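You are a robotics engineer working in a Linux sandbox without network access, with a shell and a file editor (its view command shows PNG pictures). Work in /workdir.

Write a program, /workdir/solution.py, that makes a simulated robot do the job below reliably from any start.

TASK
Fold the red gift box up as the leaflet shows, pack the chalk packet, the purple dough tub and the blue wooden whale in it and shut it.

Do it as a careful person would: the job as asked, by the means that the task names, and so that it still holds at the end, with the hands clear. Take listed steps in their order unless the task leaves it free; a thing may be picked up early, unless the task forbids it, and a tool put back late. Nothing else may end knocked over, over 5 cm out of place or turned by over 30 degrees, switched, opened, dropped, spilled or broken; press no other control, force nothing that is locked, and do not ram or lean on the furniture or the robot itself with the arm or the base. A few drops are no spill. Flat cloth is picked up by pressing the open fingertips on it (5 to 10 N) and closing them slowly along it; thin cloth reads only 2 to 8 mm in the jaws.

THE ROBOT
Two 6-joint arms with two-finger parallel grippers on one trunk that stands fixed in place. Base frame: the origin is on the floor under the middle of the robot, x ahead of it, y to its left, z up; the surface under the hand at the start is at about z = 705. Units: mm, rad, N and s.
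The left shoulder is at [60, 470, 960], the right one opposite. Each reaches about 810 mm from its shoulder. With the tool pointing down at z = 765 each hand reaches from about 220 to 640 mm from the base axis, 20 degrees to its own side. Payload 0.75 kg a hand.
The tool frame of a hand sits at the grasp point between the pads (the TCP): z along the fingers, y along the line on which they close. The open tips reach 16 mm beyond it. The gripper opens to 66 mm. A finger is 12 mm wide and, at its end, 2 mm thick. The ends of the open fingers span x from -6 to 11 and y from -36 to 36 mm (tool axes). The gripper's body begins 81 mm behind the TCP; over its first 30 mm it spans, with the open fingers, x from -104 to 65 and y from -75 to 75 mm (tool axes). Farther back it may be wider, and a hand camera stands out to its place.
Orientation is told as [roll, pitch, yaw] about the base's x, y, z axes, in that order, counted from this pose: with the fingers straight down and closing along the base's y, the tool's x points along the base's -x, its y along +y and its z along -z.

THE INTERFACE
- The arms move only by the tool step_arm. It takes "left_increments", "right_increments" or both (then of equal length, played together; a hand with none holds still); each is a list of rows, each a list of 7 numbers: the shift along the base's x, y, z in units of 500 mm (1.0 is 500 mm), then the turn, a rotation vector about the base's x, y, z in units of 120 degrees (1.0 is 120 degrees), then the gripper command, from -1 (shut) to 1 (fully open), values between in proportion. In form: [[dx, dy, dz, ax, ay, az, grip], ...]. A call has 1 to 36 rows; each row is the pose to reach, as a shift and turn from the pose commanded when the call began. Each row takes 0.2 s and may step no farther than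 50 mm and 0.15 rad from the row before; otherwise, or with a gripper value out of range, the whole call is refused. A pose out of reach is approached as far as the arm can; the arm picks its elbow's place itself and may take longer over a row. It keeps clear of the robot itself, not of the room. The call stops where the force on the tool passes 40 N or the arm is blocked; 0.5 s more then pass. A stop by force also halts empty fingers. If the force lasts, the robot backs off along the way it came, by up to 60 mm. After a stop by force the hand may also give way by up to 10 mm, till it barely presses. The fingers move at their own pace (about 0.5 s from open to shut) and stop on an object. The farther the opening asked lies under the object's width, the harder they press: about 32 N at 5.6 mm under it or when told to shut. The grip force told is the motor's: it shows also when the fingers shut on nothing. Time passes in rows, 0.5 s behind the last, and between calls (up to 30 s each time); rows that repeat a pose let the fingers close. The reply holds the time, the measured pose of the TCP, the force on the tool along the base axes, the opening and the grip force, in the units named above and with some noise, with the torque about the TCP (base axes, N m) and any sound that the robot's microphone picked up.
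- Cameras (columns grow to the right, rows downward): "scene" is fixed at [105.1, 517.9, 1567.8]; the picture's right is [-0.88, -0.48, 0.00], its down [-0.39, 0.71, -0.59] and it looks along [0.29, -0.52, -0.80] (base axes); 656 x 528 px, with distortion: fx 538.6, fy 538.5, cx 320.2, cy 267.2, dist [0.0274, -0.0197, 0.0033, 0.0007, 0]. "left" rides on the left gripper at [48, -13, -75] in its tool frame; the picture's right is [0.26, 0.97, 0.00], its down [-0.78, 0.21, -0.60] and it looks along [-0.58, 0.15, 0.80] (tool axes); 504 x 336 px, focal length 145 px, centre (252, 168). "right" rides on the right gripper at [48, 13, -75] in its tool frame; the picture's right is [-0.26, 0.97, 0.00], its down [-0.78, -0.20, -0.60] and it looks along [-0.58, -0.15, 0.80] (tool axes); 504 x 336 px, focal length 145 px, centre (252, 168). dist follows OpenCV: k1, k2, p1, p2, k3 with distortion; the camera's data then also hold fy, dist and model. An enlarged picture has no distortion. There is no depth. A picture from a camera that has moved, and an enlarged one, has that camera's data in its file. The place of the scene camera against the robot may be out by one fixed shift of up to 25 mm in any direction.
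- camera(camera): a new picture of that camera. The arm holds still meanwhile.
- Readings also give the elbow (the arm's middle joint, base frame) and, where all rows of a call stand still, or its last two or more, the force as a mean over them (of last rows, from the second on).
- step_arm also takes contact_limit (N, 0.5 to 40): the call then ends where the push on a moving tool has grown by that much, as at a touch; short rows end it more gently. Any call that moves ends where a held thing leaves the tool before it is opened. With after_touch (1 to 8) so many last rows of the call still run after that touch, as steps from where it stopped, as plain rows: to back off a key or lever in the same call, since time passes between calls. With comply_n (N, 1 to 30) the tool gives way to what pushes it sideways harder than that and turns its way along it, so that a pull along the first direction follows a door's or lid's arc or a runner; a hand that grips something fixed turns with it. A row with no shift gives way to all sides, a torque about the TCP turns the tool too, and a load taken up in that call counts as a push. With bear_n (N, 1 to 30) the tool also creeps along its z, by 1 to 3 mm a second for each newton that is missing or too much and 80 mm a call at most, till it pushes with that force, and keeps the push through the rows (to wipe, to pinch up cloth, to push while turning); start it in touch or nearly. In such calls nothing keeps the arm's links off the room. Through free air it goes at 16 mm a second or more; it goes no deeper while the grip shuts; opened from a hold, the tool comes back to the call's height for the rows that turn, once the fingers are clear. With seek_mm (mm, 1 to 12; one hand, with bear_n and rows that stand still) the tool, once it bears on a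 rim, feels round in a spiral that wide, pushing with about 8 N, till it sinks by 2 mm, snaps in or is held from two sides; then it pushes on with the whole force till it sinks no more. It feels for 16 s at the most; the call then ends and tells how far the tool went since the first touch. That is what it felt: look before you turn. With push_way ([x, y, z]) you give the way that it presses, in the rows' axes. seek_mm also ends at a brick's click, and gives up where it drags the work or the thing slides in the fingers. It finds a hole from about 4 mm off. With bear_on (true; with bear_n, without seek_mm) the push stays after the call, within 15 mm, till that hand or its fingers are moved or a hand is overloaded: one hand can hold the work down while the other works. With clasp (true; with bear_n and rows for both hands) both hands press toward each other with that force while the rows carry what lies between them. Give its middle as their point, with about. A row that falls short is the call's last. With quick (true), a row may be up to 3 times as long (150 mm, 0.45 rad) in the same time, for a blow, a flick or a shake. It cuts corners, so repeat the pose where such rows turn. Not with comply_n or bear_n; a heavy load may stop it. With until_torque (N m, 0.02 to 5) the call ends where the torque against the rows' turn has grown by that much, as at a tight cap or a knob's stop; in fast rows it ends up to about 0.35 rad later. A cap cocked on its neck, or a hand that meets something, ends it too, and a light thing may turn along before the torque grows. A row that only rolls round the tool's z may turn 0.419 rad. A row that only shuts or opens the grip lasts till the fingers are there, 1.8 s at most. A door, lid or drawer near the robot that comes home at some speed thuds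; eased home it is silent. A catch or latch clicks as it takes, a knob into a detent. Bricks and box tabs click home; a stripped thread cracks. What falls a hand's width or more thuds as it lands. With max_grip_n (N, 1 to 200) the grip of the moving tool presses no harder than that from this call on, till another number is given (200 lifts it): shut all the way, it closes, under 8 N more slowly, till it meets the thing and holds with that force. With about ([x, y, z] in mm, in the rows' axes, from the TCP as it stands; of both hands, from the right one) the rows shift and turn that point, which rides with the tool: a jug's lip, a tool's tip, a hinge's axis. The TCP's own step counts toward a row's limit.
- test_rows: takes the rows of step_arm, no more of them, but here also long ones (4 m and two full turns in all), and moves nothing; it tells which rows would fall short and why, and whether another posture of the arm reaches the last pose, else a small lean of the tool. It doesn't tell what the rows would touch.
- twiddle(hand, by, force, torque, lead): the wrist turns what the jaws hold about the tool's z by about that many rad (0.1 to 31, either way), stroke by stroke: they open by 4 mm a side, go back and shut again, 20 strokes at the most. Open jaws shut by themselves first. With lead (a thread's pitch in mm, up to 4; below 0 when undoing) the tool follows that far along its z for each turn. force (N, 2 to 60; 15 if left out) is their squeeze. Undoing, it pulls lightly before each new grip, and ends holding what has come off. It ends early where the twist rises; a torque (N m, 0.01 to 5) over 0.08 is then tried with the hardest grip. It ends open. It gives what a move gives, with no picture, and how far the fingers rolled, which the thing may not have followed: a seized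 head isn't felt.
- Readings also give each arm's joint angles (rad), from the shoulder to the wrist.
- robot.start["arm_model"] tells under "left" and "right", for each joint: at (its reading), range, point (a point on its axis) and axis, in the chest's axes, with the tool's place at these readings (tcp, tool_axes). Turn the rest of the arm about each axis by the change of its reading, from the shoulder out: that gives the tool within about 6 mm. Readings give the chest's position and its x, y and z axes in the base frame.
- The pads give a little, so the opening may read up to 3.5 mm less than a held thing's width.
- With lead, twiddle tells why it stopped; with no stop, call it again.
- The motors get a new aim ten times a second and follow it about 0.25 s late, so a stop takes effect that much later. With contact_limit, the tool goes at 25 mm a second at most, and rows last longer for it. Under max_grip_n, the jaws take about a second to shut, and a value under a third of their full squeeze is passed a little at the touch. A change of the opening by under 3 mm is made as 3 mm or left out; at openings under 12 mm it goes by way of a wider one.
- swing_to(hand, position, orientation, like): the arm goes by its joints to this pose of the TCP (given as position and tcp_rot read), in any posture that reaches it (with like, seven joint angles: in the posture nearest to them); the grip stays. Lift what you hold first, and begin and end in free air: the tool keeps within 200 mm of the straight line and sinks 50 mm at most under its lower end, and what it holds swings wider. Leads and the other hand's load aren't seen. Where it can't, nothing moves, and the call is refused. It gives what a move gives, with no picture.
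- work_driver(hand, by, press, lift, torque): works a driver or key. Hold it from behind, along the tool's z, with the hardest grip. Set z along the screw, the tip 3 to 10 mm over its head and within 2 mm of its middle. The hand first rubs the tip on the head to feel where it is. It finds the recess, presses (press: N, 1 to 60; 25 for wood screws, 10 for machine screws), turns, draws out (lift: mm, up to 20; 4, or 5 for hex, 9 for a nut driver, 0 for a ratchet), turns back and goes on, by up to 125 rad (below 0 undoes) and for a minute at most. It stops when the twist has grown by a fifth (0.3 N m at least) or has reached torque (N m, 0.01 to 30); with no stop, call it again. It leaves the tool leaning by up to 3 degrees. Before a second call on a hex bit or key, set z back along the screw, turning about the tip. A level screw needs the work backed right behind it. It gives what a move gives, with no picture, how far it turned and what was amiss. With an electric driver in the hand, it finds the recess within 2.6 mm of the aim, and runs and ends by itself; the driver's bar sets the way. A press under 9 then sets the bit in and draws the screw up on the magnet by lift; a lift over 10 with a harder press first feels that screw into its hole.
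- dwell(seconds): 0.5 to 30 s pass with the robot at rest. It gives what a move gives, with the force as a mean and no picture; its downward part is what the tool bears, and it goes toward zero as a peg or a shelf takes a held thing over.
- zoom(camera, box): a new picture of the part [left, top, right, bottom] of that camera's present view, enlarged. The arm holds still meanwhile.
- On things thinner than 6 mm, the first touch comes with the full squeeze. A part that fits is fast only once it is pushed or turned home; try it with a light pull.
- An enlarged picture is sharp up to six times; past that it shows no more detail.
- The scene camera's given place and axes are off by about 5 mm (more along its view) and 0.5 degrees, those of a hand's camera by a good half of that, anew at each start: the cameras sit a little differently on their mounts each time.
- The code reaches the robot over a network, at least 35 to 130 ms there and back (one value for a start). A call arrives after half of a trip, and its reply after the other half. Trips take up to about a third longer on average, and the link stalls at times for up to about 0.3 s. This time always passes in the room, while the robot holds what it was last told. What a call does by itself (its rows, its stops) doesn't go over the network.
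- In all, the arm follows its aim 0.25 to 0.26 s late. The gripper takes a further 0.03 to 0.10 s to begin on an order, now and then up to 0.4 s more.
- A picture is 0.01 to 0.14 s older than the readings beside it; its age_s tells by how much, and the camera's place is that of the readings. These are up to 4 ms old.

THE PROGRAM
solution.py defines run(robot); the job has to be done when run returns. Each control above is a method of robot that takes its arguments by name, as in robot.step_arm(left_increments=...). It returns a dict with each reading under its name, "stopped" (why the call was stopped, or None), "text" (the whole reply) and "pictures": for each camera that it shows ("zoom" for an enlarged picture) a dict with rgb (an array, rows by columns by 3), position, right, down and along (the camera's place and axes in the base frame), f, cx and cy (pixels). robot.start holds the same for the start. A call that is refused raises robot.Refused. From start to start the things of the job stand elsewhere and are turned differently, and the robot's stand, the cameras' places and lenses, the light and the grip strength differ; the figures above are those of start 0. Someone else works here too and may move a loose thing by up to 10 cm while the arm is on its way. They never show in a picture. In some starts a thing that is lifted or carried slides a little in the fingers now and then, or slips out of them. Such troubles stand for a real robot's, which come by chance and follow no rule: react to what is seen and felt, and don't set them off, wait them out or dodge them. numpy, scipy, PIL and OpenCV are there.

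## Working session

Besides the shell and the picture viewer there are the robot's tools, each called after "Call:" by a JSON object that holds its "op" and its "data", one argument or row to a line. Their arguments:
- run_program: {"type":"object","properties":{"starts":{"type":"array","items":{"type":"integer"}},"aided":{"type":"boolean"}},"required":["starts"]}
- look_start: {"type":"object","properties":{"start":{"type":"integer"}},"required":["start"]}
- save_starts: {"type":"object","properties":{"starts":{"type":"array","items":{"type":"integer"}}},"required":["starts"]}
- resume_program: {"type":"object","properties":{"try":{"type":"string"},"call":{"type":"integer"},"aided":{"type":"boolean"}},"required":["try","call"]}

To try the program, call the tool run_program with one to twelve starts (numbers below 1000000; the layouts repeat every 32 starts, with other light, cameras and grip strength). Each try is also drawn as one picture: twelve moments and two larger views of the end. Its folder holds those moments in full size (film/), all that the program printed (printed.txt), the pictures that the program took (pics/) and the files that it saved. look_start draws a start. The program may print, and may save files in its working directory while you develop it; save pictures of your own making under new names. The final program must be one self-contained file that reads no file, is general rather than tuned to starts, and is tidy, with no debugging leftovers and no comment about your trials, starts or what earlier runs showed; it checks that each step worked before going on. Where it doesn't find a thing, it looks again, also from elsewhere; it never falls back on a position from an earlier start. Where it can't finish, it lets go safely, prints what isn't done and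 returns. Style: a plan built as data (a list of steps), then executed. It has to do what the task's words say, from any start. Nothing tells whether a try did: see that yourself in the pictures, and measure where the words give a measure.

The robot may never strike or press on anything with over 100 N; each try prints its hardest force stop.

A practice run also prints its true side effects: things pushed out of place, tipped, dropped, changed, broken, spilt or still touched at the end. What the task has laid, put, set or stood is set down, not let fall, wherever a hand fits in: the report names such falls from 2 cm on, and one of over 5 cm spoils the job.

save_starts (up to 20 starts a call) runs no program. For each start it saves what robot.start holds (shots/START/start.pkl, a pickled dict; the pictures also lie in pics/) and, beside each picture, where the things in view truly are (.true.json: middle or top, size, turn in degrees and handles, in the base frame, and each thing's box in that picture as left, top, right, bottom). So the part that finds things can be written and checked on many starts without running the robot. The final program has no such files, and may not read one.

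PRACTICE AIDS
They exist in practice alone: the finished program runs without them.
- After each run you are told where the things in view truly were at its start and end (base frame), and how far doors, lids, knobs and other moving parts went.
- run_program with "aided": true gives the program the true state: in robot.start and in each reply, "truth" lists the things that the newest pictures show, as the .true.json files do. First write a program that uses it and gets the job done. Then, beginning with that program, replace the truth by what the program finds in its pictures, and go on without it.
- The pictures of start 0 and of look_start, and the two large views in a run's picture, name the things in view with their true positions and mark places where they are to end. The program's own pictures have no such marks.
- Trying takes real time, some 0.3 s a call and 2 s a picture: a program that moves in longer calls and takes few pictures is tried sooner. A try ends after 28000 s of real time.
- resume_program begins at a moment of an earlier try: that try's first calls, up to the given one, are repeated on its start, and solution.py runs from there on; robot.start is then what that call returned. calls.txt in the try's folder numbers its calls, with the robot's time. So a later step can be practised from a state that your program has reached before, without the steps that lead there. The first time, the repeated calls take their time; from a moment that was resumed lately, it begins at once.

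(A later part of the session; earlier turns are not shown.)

Call:
{"op": "run_program", "data": {
  "starts": [21,6,10,13,4,27],
  "aided": true
}}

```text
start 21: the program ran to its end; ended at 1066 s after 484 calls; force stops 0; side effects: none; picture: runs/102_start21/film.png
truly, at the start (base frame, mm): red gift box middle [464.0, 389.0, 706.0], turned 176.0 degrees; chalk packet middle [569.0, -102.0, 720.0], turned -81.0 degrees; red gift box inside top [464.0, 388.0, 708.0], turned 176.0 degrees; purple dough tub middle [484.0, -118.0, 725.0], turned -86.0 degrees; blue wooden whale middle [400.0, -109.0, 720.0], turned -94.0 degrees; tray of presents middle [483.0, -108.0, 712.0], turned -86.0 degrees; red gift box lid middle [451.0, 191.0, 706.0], turned to 0.0 degrees (shut 90.0, open 0.0); red gift box right lid wing middle [344.0, 195.0, 706.0], turned to 0.0 degrees (shut 90.0, open 0.0); red gift box back wall middle [457.0, 287.0, 706.0], turned to -0.0 degrees (shut 90.0, open 0.0); red gift box lid flap middle [444.0, 98.0, 706.0], turned to 0.0 degrees (shut 90.0, open 0.0); red gift box right back ear middle [341.0, 296.0, 706.0], turned to 0.0 degrees (shut 90.0, open 0.0); red gift box left lid wing middle [557.0, 180.0, 706.0], turned to 0.0 degrees (shut 90.0, open 0.0); red gift box left back ear middle [574.0, 280.0, 706.0], turned to 0.0 degrees (shut 90.0, open 0.0); red gift box right side middle [348.0, 397.0, 706.0], turned to 0.0 degrees (shut 90.0, open 0.0); middle birch drawer middle [481.0, -178.0, 591.0], slid to 0.0 (shut 0.0, open 304.0); blue cylinder block middle [708.0, -93.0, 724.0], turned -73.0 degrees
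truly, at the end (base frame, mm): red gift box middle [498.0, 280.0, 707.0], turned 178.0 degrees; chalk packet middle [570.0, -113.0, 720.0], turned -83.0 degrees; red gift box inside top [498.0, 279.0, 708.0], turned 178.0 degrees; purple dough tub middle [484.0, -126.0, 725.0], turned -88.0 degrees; blue wooden whale middle [401.0, -114.0, 720.0], turned -97.0 degrees; red gift box inner wall middle [501.0, 365.0, 771.0], turned to 7.0 degrees (shut 90.0, open 0.0); red gift box right front ear middle [435.0, 359.0, 735.0], turned to 82.4 degrees (shut 90.0, open 0.0); red gift box wall top middle [501.0, 385.0, 751.0], turned to 73.1 degrees (shut 90.0, open 0.0); red gift box front wall middle [501.0, 372.0, 727.0], turned to 53.9 degrees (shut 90.0, open 0.0); red gift box right side middle [403.0, 283.0, 732.0], turned to 82.9 degrees (shut 90.0, open 0.0); red gift box left front ear middle [565.0, 354.0, 734.0], turned to 83.9 degrees (shut 90.0, open 0.0); glockenspiel mallet middle [612.0, -370.0, 713.0], turned -90.0 degrees; sponge middle [635.0, -585.0, 721.0]; red gift box right back ear middle [429.0, 203.0, 735.0], turned to 78.5 degrees (shut 90.0, open 0.0)
truly, parts that move: red gift box lid turns from 90 (shut) to 0 (open) degrees: 0 at the start, -0.1 to 0.1 on the way, 0 at the end; red gift box right lid wing turns from 90 (shut) to 0 (open) degrees: 0 at the start, 0 to 0.1 on the way, 0.1 at the end; red gift box back wall turns from 90 (shut) to 0 (open) degrees: -0 at the start, -0.5 to 0.2 on the way, -0 at the end; red gift box lid flap turns from 90 (shut) to 0 (open) degrees: 0 at the start, 0 to 0 on the way, 0 at the end; red gift box right back ear turns from 90 (shut) to 0 (open) degrees: 0 at the start, -9.4 to 142.8 on the way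, 78.5 at the end; red gift box left lid wing turns from 90 (shut) to 0 (open) degrees: 0 at the start, 0 to 0.3 on the way, 0.2 at the end; red gift box left back ear turns from 90 (shut) to 0 (open) degrees: 0 at the start, -17.8 to 132.8 on the way, 71 at the end; red gift box right side turns from 90 (shut) to 0 (open) degrees: 0 at the start, 0 to 139.1 on the way, 82.9 at the end

start 6: the program ran to its end; ended at 459 s after 256 calls; force stops 0; side effects: none; picture: runs/102_start6/film.png
truly, at the start (base frame, mm): red gift box middle [481.0, 361.0, 706.0], turned -170.0 degrees; chalk packet middle [570.0, -90.0, 720.0], turned -94.0 degrees; red gift box inside top [481.0, 360.0, 708.0], turned -170.0 degrees; purple dough tub middle [483.0, -87.0, 725.0], turned -99.0 degrees; blue wooden whale middle [403.0, -59.0, 720.0], turned -107.0 degrees; tray of presents middle [485.0, -77.0, 712.0], turned -99.0 degrees; red gift box back wall middle [499.0, 260.0, 706.0], turned to -0.0 degrees (shut 90.0, open 0.0); red gift box right side middle [366.0, 341.0, 706.0], turned to 0.0 degrees (shut 90.0, open 0.0); red gift box right back ear middle [383.0, 241.0, 706.0], turned to 0.0 degrees (shut 90.0, open 0.0); red gift box front wall middle [464.0, 462.0, 706.0], turned to -0.0 degrees (shut 90.0, open 0.0); red gift box right front ear middle [348.0, 442.0, 706.0], turned to -0.0 degrees (shut 90.0, open 0.0); red gift box left side middle [597.0, 381.0, 706.0], turned to 0.0 degrees (shut 90.0, open 0.0); red gift box lid middle [515.0, 165.0, 706.0], turned to 0.0 degrees (shut 90.0, open 0.0); red gift box left back ear middle [614.0, 281.0, 706.0], turned to 0.0 degrees (shut 90.0, open 0.0); red gift box wall top middle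 [459.0, 490.0, 706.0], turned to -0.0 degrees (shut 90.0, open 0.0); red gift box right lid wing middle [411.0, 144.0, 706.0], turned to 0.0 degrees (shut 90.0, open 0.0)
truly, at the end (base frame, mm): red gift box middle [405.0, 405.0, 707.0], turned 172.0 degrees; chalk packet middle [570.0, -90.0, 720.0], turned -94.0 degrees; red gift box inside top [405.0, 403.0, 708.0], turned 172.0 degrees; purple dough tub middle [483.0, -87.0, 725.0], turned -99.0 degrees; blue wooden whale middle [403.0, -59.0, 720.0], turned -107.0 degrees; red gift box right front ear middle [325.0, 520.0, 732.0], turned to 0.2 degrees (shut 90.0, open 0.0); red gift box right side middle [311.0, 418.0, 732.0], turned to 82.3 degrees (shut 90.0, open 0.0); red gift box front wall middle [419.0, 506.0, 707.0], turned to 0.2 degrees (shut 90.0, open 0.0); red gift box wall top middle [423.0, 535.0, 707.0], turned to 0.1 degrees (shut 90.0, open 0.0); red gift box inner wall middle [427.0, 563.0, 707.0], turned to 0.0 degrees (shut 90.0, open 0.0); red gift box right back ear middle [297.0, 317.0, 732.0], turned to -0.4 degrees (shut 90.0, open 0.0); red gift box left front ear middle [533.0, 490.0, 716.0], turned to -1.6 degrees (shut 90.0, open 0.0); red gift box left side middle [519.0, 389.0, 717.0], turned to 22.9 degrees (shut 90.0, open 0.0); red gift box back wall middle [391.0, 304.0, 707.0], turned to -0.0 degrees (shut 90.0, open 0.0); red gift box left back ear middle [505.0, 288.0, 716.0], turned to -1.6 degrees (shut 90.0, open 0.0); sponge middle [635.0, -535.0, 721.0]
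truly, parts that move: red gift box back wall turns from 90 (shut) to 0 (open) degrees: -0 at the start, -1.1 to 1.4 on the way, -0 at the end; red gift box right side turns from 90 (shut) to 0 (open) degrees: 0 at the start, 0 to 138.9 on the way, 82.3 at the end; red gift box right back ear turns from 90 (shut) to 0 (open) degrees: 0 at the start, -8.9 to 0.3 on the way, -0.4 at the end; red gift box front wall turns from 90 (shut) to 0 (open) degrees: -0 at the start, -0 to 1.7 on the way, 0.2 at the end; red gift box right front ear turns from 90 (shut) to 0 (open) degrees: -0 at the start, -8.9 to 0.6 on the way, 0.2 at the end; red gift box left side turns from 90 (shut) to 0 (open) degrees: 0 at the start, 0 to 155.4 on the way, 22.9 at the end; red gift box lid turns from 90 (shut) to 0 (open) degrees: 0 at the start, -0.1 to 0 on the way, 0 at the end; red gift box left back ear turns from 90 (shut) to 0 (open) degrees: 0 at the start, -61.1 to 0.1 on the way, -1.6 at the end

start 10: the program ran to its end; ended at 970 s after 494 calls; force stops 1, the hardest at 43 N; side effects: gift tray was pushed out of place; ring blue was pushed out of place; picture: runs/102_start10/film.png
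truly, at the start (base frame, mm): red gift box middle [314.0, 355.0, 706.0], turned -158.0 degrees; chalk packet middle [242.0, -60.0, 720.0], turned 103.0 degrees; red gift box inside top [315.0, 353.0, 708.0], turned -158.0 degrees; purple dough tub middle [326.0, -38.0, 725.0], turned 98.0 degrees; blue wooden whale middle [411.0, -42.0, 720.0], turned 90.0 degrees; tray of presents middle [327.0, -48.0, 712.0], turned 98.0 degrees; red gift box right lid wing middle [292.0, 127.0, 706.0], turned to 0.0 degrees (shut 90.0, open 0.0); red gift box lid flap middle [424.0, 85.0, 706.0], turned to 0.0 degrees (shut 90.0, open 0.0); red gift box lid middle [389.0, 170.0, 706.0], turned to 0.0 degrees (shut 90.0, open 0.0); red gift box right back ear middle [244.0, 216.0, 706.0], turned to 0.0 degrees (shut 90.0, open 0.0); gift box leaflet middle [616.0, 423.0, 838.0], turned -81.0 degrees; red gift box left front ear middle [384.0, 494.0, 706.0], turned to -0.0 degrees (shut 90.0, open 0.0); red gift box left side middle [422.0, 399.0, 706.0], turned to 0.0 degrees (shut 90.0, open 0.0); red gift box back wall middle [352.0, 260.0, 706.0], turned to -0.0 degrees (shut 90.0, open 0.0); red gift box front wall middle [275.0, 450.0, 706.0], turned to -0.0 degrees (shut 90.0, open 0.0); blue stacking ring middle [535.0, 80.0, 714.0], turned -90.0 degrees
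truly, at the end (base frame, mm): red gift box middle [388.0, 244.0, 706.0], turned -166.0 degrees; chalk packet middle [240.0, -108.0, 720.0], turned 76.0 degrees; red gift box inside top [388.0, 242.0, 708.0], turned -166.0 degrees; purple dough tub middle [324.0, -122.0, 725.0], turned 74.0 degrees; blue wooden whale middle [399.0, -159.0, 720.0], turned 66.0 degrees; red gift box inner wall middle [365.0, 335.0, 767.0], turned to 3.5 degrees (shut 90.0, open 0.0); red gift box wall top middle [361.0, 352.0, 745.0], turned to 80.4 degrees (shut 90.0, open 0.0); sponge middle [485.0, -535.0, 721.0]; red gift box front wall middle [365.0, 336.0, 724.0], turned to 43.7 degrees (shut 90.0, open 0.0); red gift box left front ear middle [432.0, 334.0, 734.0], turned to 82.3 degrees (shut 90.0, open 0.0); red gift box right front ear middle [309.0, 301.0, 733.0], turned to 85.5 degrees (shut 90.0, open 0.0); dial middle [485.0, -710.0, 753.0], turned to 0.0 degrees (shut 0.0, open 355.0); glockenspiel mallet middle [462.0, -320.0, 713.0], turned -90.0 degrees; kitchen timer middle [485.0, -710.0, 722.0], turned -100.0 degrees; gift box leaflet middle [639.0, 422.0, 838.0], turned -85.0 degrees; red gift box left side middle [479.0, 267.0, 732.0], turned to 85.7 degrees (shut 90.0, open 0.0)
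truly, parts that move: red gift box right lid wing turns from 90 (shut) to 0 (open) degrees: 0 at the start, 0 to 0.2 on the way, 0.1 at the end; red gift box lid flap turns from 90 (shut) to 0 (open) degrees: 0 at the start, 0 to 0 on the way, 0 at the end; red gift box lid turns from 90 (shut) to 0 (open) degrees: 0 at the start, -0.2 to 0.2 on the way, 0 at the end; red gift box right back ear turns from 90 (shut) to 0 (open) degrees: 0 at the start, -40.8 to 145.2 on the way, 78.7 at the end; red gift box left front ear turns from 90 (shut) to 0 (open) degrees: -0 at the start, -21.6 to 137.4 on the way, 82.3 at the end; red gift box left side turns from 90 (shut) to 0 (open) degrees: 0 at the start, 0 to 143.9 on the way, 85.7 at the end; red gift box back wall turns from 90 (shut) to 0 (open) degrees: -0 at the start, -0.2 to 0.2 on the way, -0 at the end; red gift box front wall turns from 90 (shut) to 0 (open) degrees: -0 at the start, -0.2 to 91.9 on the way, 43.7 at the end

start 13: the program ran to its end; ended at 644 s after 348 calls; force stops 2, the hardest at 40 N; side effects: ring stacker was pushed out of place; ring green was pushed out of place; picture: runs/102_start13/film.png
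truly, at the start (base frame, mm): red gift box middle [520.0, 326.0, 706.0], turned 168.0 degrees; chalk packet middle [618.0, -125.0, 720.0], turned -88.0 degrees; red gift box inside top [520.0, 324.0, 708.0], turned 168.0 degrees; purple dough tub middle [531.0, -131.0, 725.0], turned -93.0 degrees; blue wooden whale middle [449.0, -111.0, 720.0], turned -101.0 degrees; red gift box right back ear middle [385.0, 250.0, 706.0], turned to 0.0 degrees (shut 90.0, open 0.0); red gift box right lid wing middle [374.0, 150.0, 706.0], turned to 0.0 degrees (shut 90.0, open 0.0); red gift box right side middle [405.0, 350.0, 706.0], turned to 0.0 degrees (shut 90.0, open 0.0); red gift box back wall middle [499.0, 226.0, 706.0], turned to -0.0 degrees (shut 90.0, open 0.0); red gift box lid middle [479.0, 131.0, 706.0], turned to -0.0 degrees (shut 90.0, open 0.0); red gift box lid flap middle [460.0, 41.0, 706.0], turned to 0.0 degrees (shut 90.0, open 0.0); tray of presents middle [532.0, -121.0, 712.0], turned -93.0 degrees; red gift box right front ear middle [426.0, 450.0, 706.0], turned to -0.0 degrees (shut 90.0, open 0.0); red gift box front wall middle [541.0, 426.0, 706.0], turned to -0.0 degrees (shut 90.0, open 0.0); red gift box left back ear middle [614.0, 203.0, 706.0], turned to 0.0 degrees (shut 90.0, open 0.0); red gift box left lid wing middle [583.0, 106.0, 706.0], turned to 0.0 degrees (shut 90.0, open 0.0)
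truly, at the end (base frame, mm): red gift box middle [445.0, 390.0, 707.0], turned 15.0 degrees; chalk packet middle [618.0, -125.0, 720.0], turned -88.0 degrees; red gift box inside top [444.0, 391.0, 709.0], turned 15.0 degrees; purple dough tub middle [531.0, -131.0, 725.0], turned -93.0 degrees; blue wooden whale middle [449.0, -111.0, 720.0], turned -101.0 degrees; red gift box left back ear middle [320.0, 462.0, 730.0], turned to -4.6 degrees (shut 90.0, open 0.0); red gift box left lid wing middle [289.0, 558.0, 706.0], turned to 0.1 degrees (shut 90.0, open 0.0); red gift box left side middle [349.0, 364.0, 731.0], turned to 73.1 degrees (shut 90.0, open 0.0); red gift box back wall middle [418.0, 489.0, 707.0], turned to -0.0 degrees (shut 90.0, open 0.0); red gift box lid middle [393.0, 582.0, 707.0], turned to 0.0 degrees (shut 90.0, open 0.0); red gift box lid flap middle [369.0, 671.0, 707.0], turned to 0.1 degrees (shut 90.0, open 0.0); red gift box left front ear middle [396.0, 296.0, 740.0], turned to 80.2 degrees (shut 90.0, open 0.0); red gift box right back ear middle [530.0, 518.0, 716.0], turned to -2.7 degrees (shut 90.0, open 0.0); red gift box right lid wing middle [495.0, 613.0, 708.0], turned to 1.4 degrees (shut 90.0, open 0.0); red gift box right side middle [556.0, 420.0, 718.0], turned to 23.0 degrees (shut 90.0, open 0.0); red gift box front wall middle [471.0, 291.0, 707.0], turned to 0.1 degrees (shut 90.0, open 0.0)
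truly, parts that move: red gift box right back ear turns from 90 (shut) to 0 (open) degrees: 0 at the start, -62.7 to 0.2 on the way, -2.7 at the end; red gift box right lid wing turns from 90 (shut) to 0 (open) degrees: 0 at the start, 0 to 2.2 on the way, 1.4 at the end; red gift box right side turns from 90 (shut) to 0 (open) degrees: 0 at the start, 0 to 156 on the way, 23 at the end; red gift box back wall turns from 90 (shut) to 0 (open) degrees: -0 at the start, -0.9 to 3 on the way, -0 at the end; red gift box lid turns from 90 (shut) to 0 (open) degrees: -0 at the start, -0.2 to 0.3 on the way, 0 at the end; red gift box lid flap turns from 90 (shut) to 0 (open) degrees: 0 at the start, 0 to 0.1 on the way, 0.1 at the end; red gift box right front ear turns from 90 (shut) to 0 (open) degrees: -0 at the start, -62.8 to 0.2 on the way, -3 at the end; red gift box front wall turns from 90 (shut) to 0 (open) degrees: -0 at the start, -0 to 1.5 on the way, 0.1 at the end

start 4: the program ran to its end; ended at 729 s after 404 calls; force stops 0; side effects: none; picture: runs/102_start4/film.png
truly, at the start (base frame, mm): red gift box middle [451.0, 312.0, 706.0], turned -17.0 degrees; chalk packet middle [596.0, -128.0, 720.0], turned -86.0 degrees; red gift box inside top [451.0, 313.0, 708.0], turned -17.0 degrees; purple dough tub middle [510.0, -137.0, 725.0], turned -91.0 degrees; blue wooden whale middle [427.0, -120.0, 720.0], turned -99.0 degrees; red gift box wall top middle [412.0, 186.0, 706.0], turned to -0.0 degrees (shut 90.0, open 0.0); red gift box inner wall middle [403.0, 159.0, 706.0], turned to -0.0 degrees (shut 90.0, open 0.0); red gift box front wall middle [421.0, 214.0, 706.0], turned to -0.0 degrees (shut 90.0, open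 0.0); red gift box left front ear middle [309.0, 248.0, 706.0], turned to -0.0 degrees (shut 90.0, open 0.0); red gift box right front ear middle [532.0, 179.0, 706.0], turned to -0.0 degrees (shut 90.0, open 0.0); red gift box left side middle [339.0, 346.0, 706.0], turned to -0.0 degrees (shut 90.0, open 0.0); tray of presents middle [510.0, -127.0, 712.0], turned -91.0 degrees; red gift box right side middle [563.0, 277.0, 706.0], turned to 0.0 degrees (shut 90.0, open 0.0); red gift box back wall middle [481.0, 409.0, 706.0], turned to -0.0 degrees (shut 90.0, open 0.0); red gift box left back ear middle [369.0, 443.0, 706.0], turned to 0.0 degrees (shut 90.0, open 0.0); red gift box right back ear middle [593.0, 374.0, 706.0], turned to 0.0 degrees (shut 90.0, open 0.0)
truly, at the end (base frame, mm): red gift box middle [456.0, 357.0, 707.0], turned 176.0 degrees; chalk packet middle [596.0, -128.0, 720.0], turned -86.0 degrees; red gift box inside top [456.0, 355.0, 708.0], turned 176.0 degrees; purple dough tub middle [510.0, -137.0, 725.0], turned -91.0 degrees; blue wooden whale middle [427.0, -120.0, 720.0], turned -99.0 degrees; red gift box inner wall middle [462.0, 452.0, 775.0], turned to -0.2 degrees (shut 90.0, open 0.0); red gift box right front ear middle [388.0, 442.0, 740.0], turned to 75.9 degrees (shut 90.0, open 0.0); red gift box wall top middle [463.0, 464.0, 749.0], turned to 66.1 degrees (shut 90.0, open 0.0); red gift box right side middle [356.0, 364.0, 731.0], turned to 70.1 degrees (shut 90.0, open 0.0); red gift box front wall middle [462.0, 450.0, 726.0], turned to 50.6 degrees (shut 90.0, open 0.0); red gift box left front ear middle [534.0, 432.0, 740.0], turned to 77.1 degrees (shut 90.0, open 0.0); red gift box right back ear middle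 [377.0, 282.0, 740.0], turned to 75.3 degrees (shut 90.0, open 0.0); red gift box left side middle [556.0, 351.0, 731.0], turned to 70.4 degrees (shut 90.0, open 0.0); red gift box left back ear middle [525.0, 270.0, 740.0], turned to 70.9 degrees (shut 90.0, open 0.0); red gift box back wall middle [449.0, 255.0, 707.0], turned to -0.0 degrees (shut 90.0, open 0.0); glockenspiel mallet middle [612.0, -370.0, 713.0], turned -90.0 degrees
truly, parts that move: red gift box wall top turns from 90 (shut) to 0 (open) degrees: -0 at the start, -0.1 to 131.9 on the way, 66.1 at the end; red gift box inner wall turns from 90 (shut) to 0 (open) degrees: -0 at the start, -0.8 to 14.7 on the way, -0.2 at the end; red gift box front wall turns from 90 (shut) to 0 (open) degrees: -0 at the start, -0.2 to 97.8 on the way, 50.6 at the end; red gift box left front ear turns from 90 (shut) to 0 (open) degrees: -0 at the start, -25 to 139 on the way, 77.1 at the end; red gift box right front ear turns from 90 (shut) to 0 (open) degrees: -0 at the start, -13.5 to 136.2 on the way, 75.9 at the end; red gift box left side turns from 90 (shut) to 0 (open) degrees: -0 at the start, -0 to 145.1 on the way, 70.4 at the end; red gift box right side turns from 90 (shut) to 0 (open) degrees: 0 at the start, 0 to 141.1 on the way, 70.1 at the end; red gift box back wall turns from 90 (shut) to 0 (open) degrees: -0 at the start, -0.1 to 0.4 on the way, -0 at the end

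start 27: the program ran to its end; ended at 1641 s after 788 calls; force stops 1, the hardest at 45 N; side effects: none; picture: runs/102_start27/film.png
truly, at the start (base frame, mm): red gift box middle [463.0, 394.0, 706.0], turned -179.0 degrees; chalk packet middle [521.0, -107.0, 720.0], turned -94.0 degrees; red gift box inside top [463.0, 393.0, 708.0], turned -179.0 degrees; purple dough tub middle [435.0, -104.0, 725.0], turned -99.0 degrees; blue wooden whale middle [355.0, -77.0, 720.0], turned -107.0 degrees; red gift box right back ear middle [349.0, 290.0, 706.0], turned to 0.0 degrees (shut 90.0, open 0.0); red gift box right lid wing middle [361.0, 190.0, 706.0], turned to 0.0 degrees (shut 90.0, open 0.0); red gift box back wall middle [465.0, 292.0, 706.0], turned to -0.0 degrees (shut 90.0, open 0.0); red gift box lid middle [467.0, 195.0, 706.0], turned to 0.0 degrees (shut 90.0, open 0.0); red gift box right side middle [346.0, 392.0, 706.0], turned to 0.0 degrees (shut 90.0, open 0.0); tray of presents middle [436.0, -94.0, 712.0], turned -99.0 degrees; red gift box lid flap middle [469.0, 103.0, 706.0], turned to 0.0 degrees (shut 90.0, open 0.0); red gift box left lid wing middle [574.0, 194.0, 706.0], turned to 0.0 degrees (shut 90.0, open 0.0); red gift box left back ear middle [582.0, 295.0, 706.0], turned to 0.0 degrees (shut 90.0, open 0.0); red gift box left side middle [581.0, 397.0, 706.0], turned to 0.0 degrees (shut 90.0, open 0.0); red gift box right front ear middle [344.0, 494.0, 706.0], turned to -0.0 degrees (shut 90.0, open 0.0)
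truly, at the end (base frame, mm): red gift box middle [411.0, 164.0, 706.0], turned -23.0 degrees; chalk packet middle [518.0, -110.0, 720.0], turned -90.0 degrees; red gift box inside top [412.0, 165.0, 708.0], turned -23.0 degrees; purple dough tub middle [432.0, -112.0, 725.0], turned -95.0 degrees; blue wooden whale middle [350.0, -90.0, 720.0], turned -103.0 degrees; red gift box lid flap middle [486.0, 338.0, 867.0], turned to 82.7 degrees (shut 90.0, open 0.0); red gift box left lid wing middle [390.0, 332.0, 811.0], turned to 94.7 degrees (shut 90.0, open 0.0); red gift box lid middle [474.0, 310.0, 796.0], turned to 8.4 degrees (shut 90.0, open 0.0); red gift box left back ear middle [382.0, 254.0, 731.0], turned to 93.8 degrees (shut 90.0, open 0.0); red gift box right lid wing middle [547.0, 265.0, 811.0], turned to 94.9 degrees (shut 90.0, open 0.0); sponge middle [585.0, -585.0, 721.0]; glockenspiel mallet middle [562.0, -370.0, 713.0], turned -90.0 degrees; red gift box back wall middle [449.0, 251.0, 724.0], turned to 42.4 degrees (shut 90.0, open 0.0); red gift box left side middle [328.0, 199.0, 732.0], turned to 91.4 degrees (shut 90.0, open 0.0); dial middle [585.0, -760.0, 753.0], turned to 0.0 degrees (shut 0.0, open 355.0); right birch drawer middle [431.0, -599.0, 591.0], slid to 0.0 (shut 0.0, open 304.0)
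truly, parts that move: red gift box right back ear turns from 90 (shut) to 0 (open) degrees: 0 at the start, -5.3 to 153.7 on the way, 91.9 at the end; red gift box right lid wing turns from 90 (shut) to 0 (open) degrees: 0 at the start, 0 to 158.5 on the way, 94.9 at the end; red gift box back wall turns from 90 (shut) to 0 (open) degrees: -0 at the start, -1.1 to 73.9 on the way, 42.4 at the end; red gift box lid turns from 90 (shut) to 0 (open) degrees: 0 at the start, -0.2 to 21.7 on the way, 8.4 at the end; red gift box right side turns from 90 (shut) to 0 (open) degrees: 0 at the start, 0 to 138.1 on the way, 88.9 at the end; red gift box lid flap turns from 90 (shut) to 0 (open) degrees: 0 at the start, 0 to 148.6 on the way, 82.7 at the end; red gift box left lid wing turns from 90 (shut) to 0 (open) degrees: 0 at the start, 0 to 158.2 on the way, 94.7 at the end; red gift box left back ear turns from 90 (shut) to 0 (open) degrees: 0 at the start, -10.3 to 157 on the way, 93.8 at the end
```

```bash
cd /workdir; ./brief.sh 102
```

```text
#### 102_start10
0@67 ls: |e1.7 22/26 22/26 |e1.8 ~ 41/46 >345,395,-157 40/46 |e1.0 85/86
1@129 rs: >399,331,160 . |e1.2 19/24 |e1.8 ~ 49/52 |e1.1 90/90
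2@182 lfe: >325,384,182 . >325,386,-178 . |e1.6 74/75
3@223 rfe: >372,374,166 4/-19 |e1.1 68/67
4@254 lbe: |e2.3 74/74
5@268 rbe: >393,376,180 2/-16 |e1.1 ~ 79/80
6@298 wt: |e2.0 wt=8/?,iw=9/? |e2.0 wt=15/?,iw=17/?
7@330 wt: |e1.7 [336 row 7 43 N] wt=20/? wt=20/? |e1.7 wt=66/?,iw=16/4 wt=66/?,iw=17/4
8@362 fw: |e2.1 22/? . |e2.3 46/?
9@394 ls: |e1.0 86/86
10@408 rs:
11@408 rtfwo: |e1.8 {told 1 0.90 fw=44 iw=4 lbe=73 lfe=82 ls=86 rbe=79 rfe=85 rs=89 wt=80 @351,297,707 y-165 t0} fw=73/?,wt=80/?,iw=62/4 |e2.2 REJl0.31 {MISHAP 428 the box is not where it was} wt=81/?,iw=62/4 |e2.2 {told 1 0.86 fw=44 iw=4 lbe=73 lfe=82 ls=86 rbe=79 rfe=86 rs=89 wt=80 @359,285,707 y-165 t0} fw=73/?,wt=81/?,iw=62/4 |e2.4 {told 1 0.87 fw=44 iw=4 lbe=73 lfe=82 ls=86 rbe=79 rfe=86 rs=89 wt=80 @368,273,706 y-166 t0} fw=73/?,wt=80/?,iw=62/4 |e2.6 {told 1 0.88 fw=44 iw=4 lbe=73 lfe=82 ls=86 rbe=79 rfe=86 rs=89 wt=80 @378,259,706 y-166 t0} fw=73/?,wt=81/?,iw=62/4 |e2.8 {told 1 0.88 fw=44 iw=4 lbe=73 lfe=82 ls=86 rbe=79 rfe=86 rs=89 wt=80 @388,244,706 y-166 t0} fw=73/?,wt=81/?,iw=62/4 {FAILED it has not worked in several tries} {iw=4 lbe=73 ls=86 rbe=79 rfe=86 rs=89 @388,244,706 y-166 t0}
#### 102_start13
0@71 ls: >489,513,168 . |e0.9 ~ 25/24 22/24 |e1.0 37/40 |e1.0 85/85
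1@133 rs: >528,476,183 . |e0.8 ~ 23/26 >522,472,-177 . |e0.8 53/53 >513,471,-13 . |e1.1 [224 row 13 40 N] 51/53 |e1.1 93/93
2@246 lfe: >504,475,-2 . >517,448,-8 . |e1.1 83/81
3@291 rfe: |e1.3 [292 stopped 40 N] {MISHAP 296 the robot refused a move (row 1 steps farther than a row can; nothing moved)} 5/-34 |e1.3 REJS0.26 REJS0.60 20/-3 |e1.5 REJl0.64 {MISHAP 329 the box is not where it was} 21/-3 |e1.8 REJl0.62 {MISHAP 335 the box is not where it was} . |e1.8 REJl0.62 {MISHAP 341 the box is not where it was} . |e1.8 REJl0.62 {FAILED the box is not where it was} {lbe=-5 lfe=80 ls=73 rbe=-3 rfe=-3 rs=23 @445,390,707 y15 t0}
#### 102_start21
0@65 ls: >481,351,176 . |e0.8 26/25 24/25 |e0.9 41/44 |e1.0 82/85
1@134 rs: |e1.2 ~ 25/28 >485,398,179 . |e0.9 83/83
2@178 lfe: |e1.4 72/74 .
3@195 rfe: |e2.4 79/77
4@209 lbe: |e1.1 72/72
5@226 rbe: |e2.5 79/80
6@241 wt: |e1.9 wt=8/?,iw=7/? |e1.9 wt=16/?,iw=17/?
7@273 wt: |e1.7 ~ wt=65/?,iw=8/1 wt=65/?,iw=8/1
8@290 fw: |e1.7 ~ 3/? |e1.7 4/? |e1.7 27/? |e1.3 43/42 |e2.0 54/54
9@365 ls: |e1.0 86/85
10@383 rs: |e2.7 83/83
11@397 rtfwo: |e1.0 {told 2 0.90 fw=54 iw=1 lbe=71 lfe=84 ls=85 rbe=78 rfe=82 rs=83 wt=73 @486,316,706 y178 t0} fw=56/?,wt=61/73,iw=51/1 |e2.5 {told 2 0.91 fw=54 iw=1 lbe=71 lfe=84 ls=85 rbe=78 rfe=82 rs=83 wt=73 @491,297,706 y178 t0} fw=56/?,wt=64/73,iw=51/1 |e2.4 {told 3 0.97 fw=54 iw=7 lbe=71 lfe=84 ls=85 rbe=78 rfe=82 rs=83 wt=73 @492,291,706 y178 t0} fw=56/54,wt=60/73,iw=20/7 |e2.4 {told 3 0.97 fw=54 iw=7 lbe=71 lfe=84 ls=85 rbe=78 rfe=82 rs=83 wt=73 @494,287,706 y178 t0} fw=56/54,wt=63/73,iw=17/7 |e2.3 {told 3 0.97 fw=54 iw=7 lbe=71 lfe=84 ls=85 rbe=78 rfe=82 rs=83 wt=73 @498,280,707 y178 t0} fw=55/54,wt=64/73,iw=17/7 {FAILED it has not worked in several tries} {fw=54 iw=7 lbe=71 lfe=84 ls=85 rbe=78 rfe=82 rs=83 wt=73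 @498,280,707 y178 t0}
#### 102_start27
0@65 ls: >432,339,-179 . |e0.6 ~ 26/24 23/24 |e0.8 34/37 |e0.9 79/83
1@135 rs: |e1.7 ~ 24/27 |e0.9 ~ 83/82
2@170 lfe: >430,355,-178 . |e1.7 70/74 .
3@206 rfe: |e1.9 ~ 76/75
4@224 lbe: |e2.4 73/74
5@238 rbe: >429,396,174 . |e1.4 ~ 79/80
6@273 wt: |e2.3 wt=5/?,iw=6/? |e2.5 wt=12/?,iw=17/?
7@309 wt: |e1.6 [319 row 5 45 N] wt=23/? wt=13/? |e1.6 wt=64/?,iw=18/30 wt=64/?,iw=18/30
8@349 fw: |e2.7 13/? |e2.7 19/? |e2.7 44/? |e2.0 48/52
9@417 ls: |e1.4 84/83
10@435 rs: >443,442,174 . |e2.2 82/82
11@464 rtfwo: |e1.1 [483 ['heard: click, click']] .
12@489 llw: |e1.2 19/17 17/17 |e0.9 33/41 . |e1.1 96/95
13@549 rlw: |e0.9 32/35 >481,456,519 . |e1.0 95/95 96/95
14@600 lf: |e2.3 8/? . |e2.3 30/? 29/? |e1.5 77/?
15@659 lbe: |e2.7 91/94
16@675 rbe: |e3.1 91/92
17@690 bw: >416,351,172 . |e0.6 [713 ['the left wrist leant on something, up to 6 N']] [714 ['the left wrist leant on something, up to 6 N']] [715 ['the left wrist leant on something, up to 6 N']] 44/44
18@727 ptcp: >419,173,337 . |e2.6 f {MISHAP 751 it lies where no hand can take it} . |e2.6 f {MISHAP 760 it lies where no hand can take it} . |e2.6 f {MISHAP 769 it lies where no hand can take it} . |e2.6 f {MISHAP 778 it lies where no hand can take it} . |e2.6 f {FAILED it lies where no hand can take it} {fw=90 llw=95 lf=83 rfe=90 wt=82 @411,164,706 y-23 t0}
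#### 102_start4
0@65 rs: >493,504,-17 . |e0.8 ~ 22/21 19/21 |e0.8 33/34 . |e0.9 84/84
1@137 ls: |e1.3 ~ 23/27 |e1.2 53/58 >478,358,180 . |e1.2 ~ 86/85
2@203 rfe: |e1.3 ~ 71/70
3@218 lfe: |e2.0 73/76 73/76
4@239 rbe: |e1.0 75/76
5@253 lbe: |e1.5 73/72
6@270 wt: |e2.1 wt=5/?,iw=6/? |e2.1 wt=12/?,iw=14/?
7@304 wt: |e1.6 wt=65/?,iw=14/2 wt=65/?,iw=14/2
8@324 fw: |e2.0 19/? |e2.0 51/?
9@361 rs: |e0.9 REJl0.57 {MISHAP 365 the box is not where it was} . |e0.9 REJl0.57 {MISHAP 374 the box is not where it was} . |e0.9 REJl0.59 {MISHAP 383 the box is not where it was} . |e0.9 REJl0.58 {MISHAP 392 the box is not where it was} . |e0.9 REJl0.59 {FAILED the box is not where it was} {fw=51 lbe=71 lfe=77 ls=70 rbe=75 rfe=76 rs=70 wt=66 @456,357,707 y176 t0}
#### 102_start6
0@65 ls: |e0.9 21/25 20/25 |e0.8 ~ ~ 49/53 |e1.1 94/93
1@118 rs: |e1.5 ~ 28/28 |e0.9 83/83
2@153 lfe: |e2.0 REJS0.63 116/-2 116/?
3@177 rfe: >456,417,187 {ROOM the hand has missed the wall} {MISHAP 186 the hand has missed the wall} REJS0.76 . >456,415,187 {ROOM the hand has missed the wall} {MISHAP 204 the hand has missed the wall} . >456,415,187 {ROOM the hand has missed the wall} {MISHAP 219 the hand has missed the wall} . >456,415,187 {ROOM the hand has missed the wall} {MISHAP 234 the hand has missed the wall} REJS0.77 . >456,415,187 {ROOM the hand has missed the wall} {FAILED the hand has missed the wall} {lbe=-2 lfe=-2 llw=1 ls=23 rs=82 @405,405,707 y172 t0}
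```

```bash
cd /workdir && for r in 21 10; do sed -n '/== mark .* 11 roll/,$p' runs/102_start$r/log.txt | sed 's/  */ /g' | head -22 | cut -c1-140; done; sed -n '/== mark .* 11 roll/,$p' runs/102_start27/log.txt | sed 's/  */ /g' | head -10 | cut -c1-140
```

```text
== mark 397 11 roll the front wall over the ears and click it home t921
 try 1 ease 1.0
 l 401 0.96 499,336/178 [17 0 0] 
 404 st tips [26. 55.] gap 66 sq 0 F [-2. 1. 6.] fw=57 wt=97 iw=3 lfe=85 rfe=87 @483,336,706 t0 
 405 st tips [ 1. 47.] gap 66 sq 0 F [-2. 3. 8.] fw=78 wt=97 iw=6 lfe=109 rfe=113 @484,333,706 t0 
 406 st tips [-22. 47.] gap 42 sq 0 F [ 2. -0. 1.] fw=81 wt=95 iw=7 lfe=89 rfe=93 @487,326,706 t0 STOP
 407 st tips [-20. 53.] gap 66 sq 0 F [ 3. 0. -2.] fw=77 wt=91 iw=3 lfe=88 rfe=88 @486,320,706 t0 
 told 2 0.90 fw=54 iw=1 lbe=71 lfe=84 ls=85 rbe=78 rfe=82 rs=83 wt=73 @486,316,706 y178 t0
 S 415 0.95 503,318/178 [18 2 1] fw=56/? wt=61/73 iw=51/1 rs=83/83 rfe=75/82 ls=86/85 lfe=73/84 
 try 1 ease 2.5
 l 418 0.91 502,316/178 [17 1 1] wt=51/73 iw=40/1 rfe=75/82 lfe=73/84 
 424 st tips [25. 60.] gap 66 sq 0 F [ 0. -0. 2.] fw=54 wt=93 iw=2 lfe=84 rfe=82 @486,316,706 t0 
 425 st tips [ 1. 47.] gap 66 sq 0 F [-4. 4. 9.] fw=74 wt=97 iw=7 lfe=108 rfe=110 @488,314,706 t0 
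 426 st tips [-20. 46.] gap 43 sq 4 F [-1. 0. 1.] fw=80 wt=94 iw=10 lfe=100 rfe=107 @491,309,706 t0 STOP
 427 st tips [-18. 50.] gap 66 sq 0 F [ 1. 1. -1.] fw=76 wt=94 iw=3 lfe=88 rfe=90 @491,301,706 t0 
 told 2 0.91 fw=54 iw=1 lbe=71 lfe=84 ls=85 rbe=78 rfe=82 rs=83 wt=73 @491,297,706 y178 t0
 S 434 0.92 507,299/178 [17 2 0] fw=56/? wt=64/73 iw=51/1 rs=83/83 rfe=76/82 ls=86/85 lfe=75/84 
 try 1 ease 2.4
 l 437 0.95 506,297/178 [16 0 1] wt=52/73 iw=47/1 rfe=77/82 lfe=75/84 
 440 st tips [25. 56.] gap 66 sq 0 F [-1. 0. 5.] fw=56 wt=96 iw=3 lfe=84 rfe=84 @491,297,706 t0 
 441 st tips [ 3. 47.] gap 66 sq 0 F [-2. 3. 7.] fw=75 wt=97 iw=6 lfe=106 rfe=109 @493,294,706 t0 
 442 st tips [-19. 44.] gap 43 sq 10 F [-1. 0. 1.] fw=81 wt=89 iw=20 lfe=89 rfe=103 @494,293,707 t0 STOP
== mark 408 11 roll the front wall over the ears and click it home t829
 try 1 ease 1.8
 l 412 0.93 347,322/-164 [9 2 0] 
 415 st tips [33. 49.] gap 66 sq 0 F [-3. 0. 6.] fw=44 wt=108 iw=5 lfe=86 rfe=86 @338,320,706 t0 
 416 st tips [-1. 51.] gap 65 sq 0 F [-3. 4. 8.] fw=54 wt=104 iw=7 lfe=96 rfe=93 @346,303,706 t0 
 417 st tips [-19. 52.] gap 43 sq 0 F [-0. 0. 2.] fw=56 wt=102 iw=7 lfe=90 rfe=88 @351,297,707 t0 STOP
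 418 st tips [-18. 55.] gap 66 sq 0 F [ 1. 0. -1.] fw=58 wt=98 iw=5 lfe=86 rfe=88 @351,297,706 t0 
 told 1 0.90 fw=44 iw=4 lbe=73 lfe=82 ls=86 rbe=79 rfe=85 rs=89 wt=80 @351,297,707 y-165 t0
 S 425 0.93 360,300/-164 [10 4 2] fw=73/? wt=80/? iw=62/4 rs=89/89 rfe=87/85 ls=88/86 lfe=85/? 
 try 1 ease 2.2
 l 428 0.31 REJECT 360,300/-164 [10 4 0] fw=73/44 wt=80/80 iw=62/4 
 MISHAP 428 the box is not where it was
 S 431 0.94 360,300/-164 [9 4 1] wt=81/? iw=62/4 
 try 1 ease 2.2
 l 434 0.75 358,309/-164 [ 7 12 3] fw=63/44 wt=80/80 iw=61/4 rfe=92/85 
 436 st tips [18. 60.] gap 66 sq 0 F [-1. 0. 2.] fw=44 wt=96 iw=4 lfe=82 rfe=85 @351,297,706 t0 
 437 st tips [ 1. 49.] gap 66 sq 0 F [-4. 5. 8.] fw=49 wt=106 iw=8 lfe=93 rfe=91 @355,290,706 t0 
 438 st tips [-19. 50.] gap 43 sq 0 F [ 0. -0. 1.] fw=51 wt=105 iw=7 lfe=89 rfe=87 @359,285,706 t0 STOP
 439 st tips [-17. 53.] gap 66 sq 0 F [ 1. -0. -1.] fw=44 wt=80 iw=4 lfe=82 rfe=86 @359,285,707 t0 
 told 1 0.86 fw=44 iw=4 lbe=73 lfe=82 ls=86 rbe=79 rfe=86 rs=89 wt=80 @359,285,707 y-165 t0
 S 446 0.94 369,288/-165 [10 4 1] fw=73/? wt=81/? iw=62/4 rs=89/89 rfe=87/86 ls=87/86 lfe=84/? 
 try 1 ease 2.4
== mark 464 11 roll the front wall over the ears and click it home t922
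 try 1 ease 1.1
 l 468 0.95 460,445/173 [8 8 0] fw=55/49 wt=64/46 iw=-1/26 lfe=53/81 
 473 st tips [23. 60.] gap 66 sq 0 F [-0. 0. 2.] fw=51 wt=68 iw=34 lfe=81 rfe=80 @453,436,706 t0 
 474 st tips [-5. 46.] gap 66 sq 0 F [0. 1. 7.] fw=78 wt=71 iw=38 lfe=116 rfe=117 @454,436,706 t0 
 475 st tips [-17. 18.] gap 29 sq 1 F [0. 0. 4.] fw=89 wt=95 iw=58 lfe=90 rfe=90 @454,437,706 t0 
 476 st tips [-17. 17.] gap 28 sq 1 F [ 2. -0. 0.] fw=89 wt=95 iw=60 lfe=90 rfe=90 @454,436,706 t0 
 477 st tips [-15. 20.] gap 22 sq 32 F [-0. -0. 7.] fw=90 wt=88 iw=73 lfe=90 rfe=90 @454,436,708 t1 
 478 st tips [-9. 21.] gap 10 sq 12 F [ 1. -1. 0.] fw=90 wt=72 iw=108 lfe=90 rfe=90 @453,436,708 t1 
 479 st tips [-8. 22.] gap 9 sq 33 F [ 0. -0. 1.] fw=90 wt=72 iw=109 lfe=90 rfe=90 @452,437,709 t1 
```

```bash
cd /workdir && for d in runs/*; do f=$d/solution.py; [ -f $f ] && echo "$(basename $d) $(grep -hE "^ *(Crease\('(wall top|inner wall|front wall)|FirmRoot\()" $f | tr -d '\n' | sed 's/  */ /g' | cut -c1-230)"; done | awk '{k=$0; sub(/^[^ ]* /,"",k); if(k!=p) print; p=k}'; ls *.md notes* 2>/dev/null
```

```text
063_start10  Crease('wall top', 28, Flap(50.5, 6.8), most=80, inmost=-56, push=26), FirmRoot('wall top', 80), Crease('front wall', 37, Flap(58), most=92, inmost=-23, push=24),
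067_start29  Crease('wall top', 25, Flap(50.5, 6.8), most=80, inmost=-56, push=26), FirmRoot('wall top', 72), Crease('front wall', 37, Flap(58), most=92, inmost=-23, push=24),
068_start29  Crease('wall top', 25, Flap(50.5, 6.8), most=80, inmost=-56, push=24), FirmRoot('wall top', 72), Crease('front wall', 37, Flap(58), most=92, inmost=-23, push=24),
089_start27  Crease('wall top', 25, Flap(50.5, 6.8), most=80, inmost=-56, hold=0.5), FirmRoot('wall top', 72), Crease('front wall', 37, Flap(58), most=92, inmost=-23),
097_start27  Crease('wall top', 25, Flap(50.5, 6.8), most=80, inmost=-56, hold=0.5), FirmRoot('wall top', 72), Crease('front wall', 45, Flap(58), most=92, inmost=-23),
```

```bash
cd /workdir && ls -d runs/0[1-6]* | sed 's/runs.//' | tr '\n' ' '; echo; grep -l "FirmRoot\|firm" runs/*/solution.py | head -3; for r in $(ls -d runs/0[1-5]*); do n=$(grep -c "inner wall\|iw=" $r/log.txt $r/printed.txt 2>/dev/null | awk -F: '{s+=$2} END{print s}'); [ "$n" -gt 2 ] && echo -n "$(basename $r):$n "; done
```

```text
010_start1 011_start18 012_start21 013_start21 014_start21 015_start21 016_start21 017_start21 018_start21 019_start21 020_start21 021_start21 022_start21 023_start21 024_start21 025_start21 026_start21 027_start21 028_start21 029_start21 030_start21 031_start21 032_start21 033_start21 034_start21 035_start21 036_start21 037_start21 038_start21 039_start21 040_start21 041_start21 042_start21 043_start21 044_start21 045_start21 046_start21 047_start21 048_start21 049_start21 050_start21 051_start21 052_start21 053_start21 054_start21 055_start21 056_start21 057_start21 058_start21 059_start21 060_start21 061_start21 062_start10 062_start15 062_start18 062_start22 062_start28 062_start29 062_start4 062_start5 063_start10 063_start29 064_start29 065_start29 066_start29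 067_start29 068_start29 069_start29 
runs/063_start10/solution.py
runs/063_start29/solution.py
runs/064_start29/solution.py
028_start21:15 029_start21:10 030_start21:10 035_start21:24 036_start21:10 037_start21:14 038_start21:10 039_start21:10 040_start21:8 041_start21:35 042_start21:29 043_start21:9 044_start21:12 045_start21:17 046_start21:16 047_start21:3 048_start21:3 051_start21:5 052_start21:8 053_start21:8 054_start21:6 055_start21:10 057_start21:3 058_start21:7 
```

```bash
cd /workdir && for r in 028 029 030 035 036 037 038 039 040 041 042; do echo "## $r"; cat runs/${r}_start21/log.txt runs/${r}_start21/printed.txt 2>/dev/null | grep -o "\(fw\|wt\|iw\)=[-0-9.]*" | tr '\n' ' ' | cut -c1-420; echo; done
```

```text
## 028
iw=4 wt=3 iw=4 wt=6 wt=5 iw=5 iw=4 wt=6 iw=37 wt=28 iw=15 wt=11 wt=13 iw=13 iw=15 wt=11 iw=15 wt=11 iw=15 wt=11 wt=13 iw=13 iw=15 wt=11 iw=66 wt=26 iw=32 wt=12 wt=23 iw=23 iw=32 wt=12 iw=137 wt=25 fw=-2 iw=78 wt=13 wt=42 iw=50 iw=78 wt=13 

## 029
wt=14 iw=81 iw=78 wt=13 fw=40 iw=81 wt=18 fw=24 iw=82 wt=14 wt=15 iw=79 fw=35 fw=13 iw=78 wt=12 fw=64 iw=75 wt=14 fw=31 iw=75 wt=13 wt=12 iw=76 fw=30 fw=31 iw=75 wt=13 fw=99 iw=57 wt=12 fw=51 iw=62 wt=11 wt=13 iw=76 fw=58 fw=51 iw=62 wt=11 

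## 030
wt=11 iw=62 fw=52 fw=51 iw=62 fw=51 iw=62 wt=11 fw=55 iw=80 wt=12 fw=78 iw=82 wt=12 fw=94 iw=82 wt=13 fw=93 iw=80 wt=14 fw=93 iw=81 wt=15 fw=93 iw=83 wt=13 fw=78 iw=81 wt=12 fw=52 iw=79 wt=13 

## 035
iw=8 wt=4 iw=8 wt=4 wt=4 iw=8 iw=8 wt=4 iw=49 wt=15 iw=22 wt=5 wt=6 iw=21 iw=22 wt=5 iw=144 wt=6 fw=-2 iw=81 wt=7 wt=7 iw=82 iw=81 wt=7 fw=40 iw=92 wt=11 fw=17 iw=82 wt=7 wt=13 iw=85 fw=36 fw=17 iw=82 wt=7 fw=66 iw=81 wt=8 fw=32 iw=82 wt=7 wt=9 iw=80 fw=31 fw=32 iw=82 wt=7 fw=98 iw=70 wt=9 fw=48 iw=70 wt=7 wt=7 iw=70 fw=47 fw=48 iw=70 wt=7 fw=44 iw=70 wt=7 fw=44 iw=70 wt=7 wt=7 iw=70 fw=48 fw=44 iw=70 wt=7 fw=44 iw=7

## 036
wt=7 iw=69 fw=43 fw=44 iw=70 wt=7 fw=44 iw=71 wt=7 fw=49 iw=88 wt=7 fw=64 iw=100 wt=8 fw=71 iw=111 wt=9 fw=72 iw=112 wt=8 fw=74 iw=112 wt=9 fw=84 iw=117 wt=10 fw=90 iw=137 wt=18 fw=48 iw=82 wt=7 

## 037
wt=7 iw=69 fw=43 fw=44 iw=70 wt=7 fw=44 iw=70 wt=7 fw=49 iw=89 wt=7 fw=54 iw=99 wt=8 fw=60 iw=100 wt=8 fw=74 iw=100 wt=8 fw=79 iw=100 wt=8 fw=83 iw=111 wt=10 fw=88 iw=126 wt=11 fw=90 iw=135 wt=17 fw=90 iw=132 wt=30 fw=91 iw=126 wt=47 fw=90 iw=121 wt=58 fw=88 iw=115 wt=36 

## 038
wt=7 iw=69 fw=43 fw=44 iw=70 wt=7 fw=91 iw=128 wt=42 fw=90 iw=120 wt=59 fw=90 iw=120 wt=60 fw=90 iw=120 wt=60 fw=90 iw=120 wt=60 fw=90 iw=120 wt=60 fw=90 iw=119 wt=60 fw=90 iw=119 wt=60 fw=90 iw=119 wt=60 

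## 039
iw=32 wt=16 iw=11 wt=2 wt=3 iw=11 iw=11 wt=2 iw=11 wt=2 iw=62 wt=11 fw=-1 iw=30 wt=4 wt=5 iw=29 iw=29 wt=4 iw=29 wt=4 iw=75 wt=16 iw=38 wt=5 

## 040
wt=6 iw=37 iw=38 wt=5 iw=68 wt=12 iw=72 wt=13 iw=69 wt=35 iw=59 wt=66 iw=56 wt=80 iw=58 wt=82 iw=62 wt=80 

## 041
wt=6 iw=37 iw=38 wt=5 iw=52 wt=97 iw=38 wt=50 wt=52 iw=37 iw=38 wt=50 iw=86 wt=73 iw=43 wt=42 wt=43 iw=45 iw=43 wt=42 iw=52 wt=47 iw=43 wt=35 wt=35 iw=43 fw=-0 iw=43 wt=35 iw=34 wt=18 iw=34 wt=18 wt=18 iw=34 fw=1 iw=34 wt=18 iw=21 wt=10 iw=21 wt=10 wt=10 iw=21 fw=-1 iw=21 wt=10 iw=21 wt=10 iw=21 wt=11 wt=11 iw=21 fw=-1 iw=21 wt=11 iw=21 wt=11 iw=21 wt=11 wt=11 iw=21 fw=0 iw=21 wt=11 iw=21 wt=10 iw=23 wt=12 iw=23 wt=1

## 042
wt=52 iw=43 iw=38 wt=50 fw=36 iw=30 wt=73 fw=14 iw=38 wt=52 wt=58 iw=41 fw=40 fw=14 iw=38 wt=51 fw=67 iw=31 wt=61 fw=27 iw=38 wt=51 wt=51 iw=38 fw=26 fw=27 iw=38 wt=51 fw=96 iw=32 wt=45 fw=54 iw=32 wt=44 wt=46 iw=33 fw=48 fw=48 iw=33 wt=46 fw=46 iw=33 wt=46 fw=46 iw=33 wt=46 wt=46 iw=33 fw=50 fw=46 iw=33 wt=46 fw=45 iw=33 wt=46 fw=45 iw=33 wt=46 wt=46 iw=32 fw=44 fw=45 iw=33 wt=46 fw=45 iw=34 wt=46 fw=50 iw=40 wt=56 
```

```bash
cd /workdir && sed -n '/== mark 153/,/== mark 177/p' runs/102_start6/log.txt | cut -c1-200; sed -n '153,166p' runs/102_start6/calls.txt | cut -c1-170; ls runs/102_start6/pics | sed -n '1,400p' | grep -E "^1(5[3-9]|6[0-9])" | tr '\n' ' '
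```

```text
== mark 153 2 fold the left front ear t328
 try 1 ease 2.0
  l 156 0.85  468,371/-168 [-11  12  -1] lfe=17/-34 lbe=16/-34 
  S 171 0.63 REJECT 468,371/-168 [ 63 -33  -1] ls=94/23 lfe=72/-2 lbe=16/-2 
  S 174 0.71  397,417/171 [-7 13 -1] ls=91/23 lfe=116/-2 lbe=15/-2 
  S 177 0.85  396,416/171 [-9 12  0] ls=93/23 lfe=116/? lbe=15/-2 
== mark 177 3 fold the right front ear t364
153 328.1 s zoom
154 330.1 s swing_to
155 331.2 s dwell
156 331.4 s camera
157 333.3 s step_arm
158 334.4 s step_arm
159 335.4 s step_arm
160 336.4 s step_arm
161 337.5 s step_arm
162 339.7 s step_arm
163 347.1 s step_arm
164 348.2 s dwell
165 351.2 s step_arm
166 352.5 s step_arm
164_zoom.json 164_zoom.png 168_left.json 168_left.png 
```

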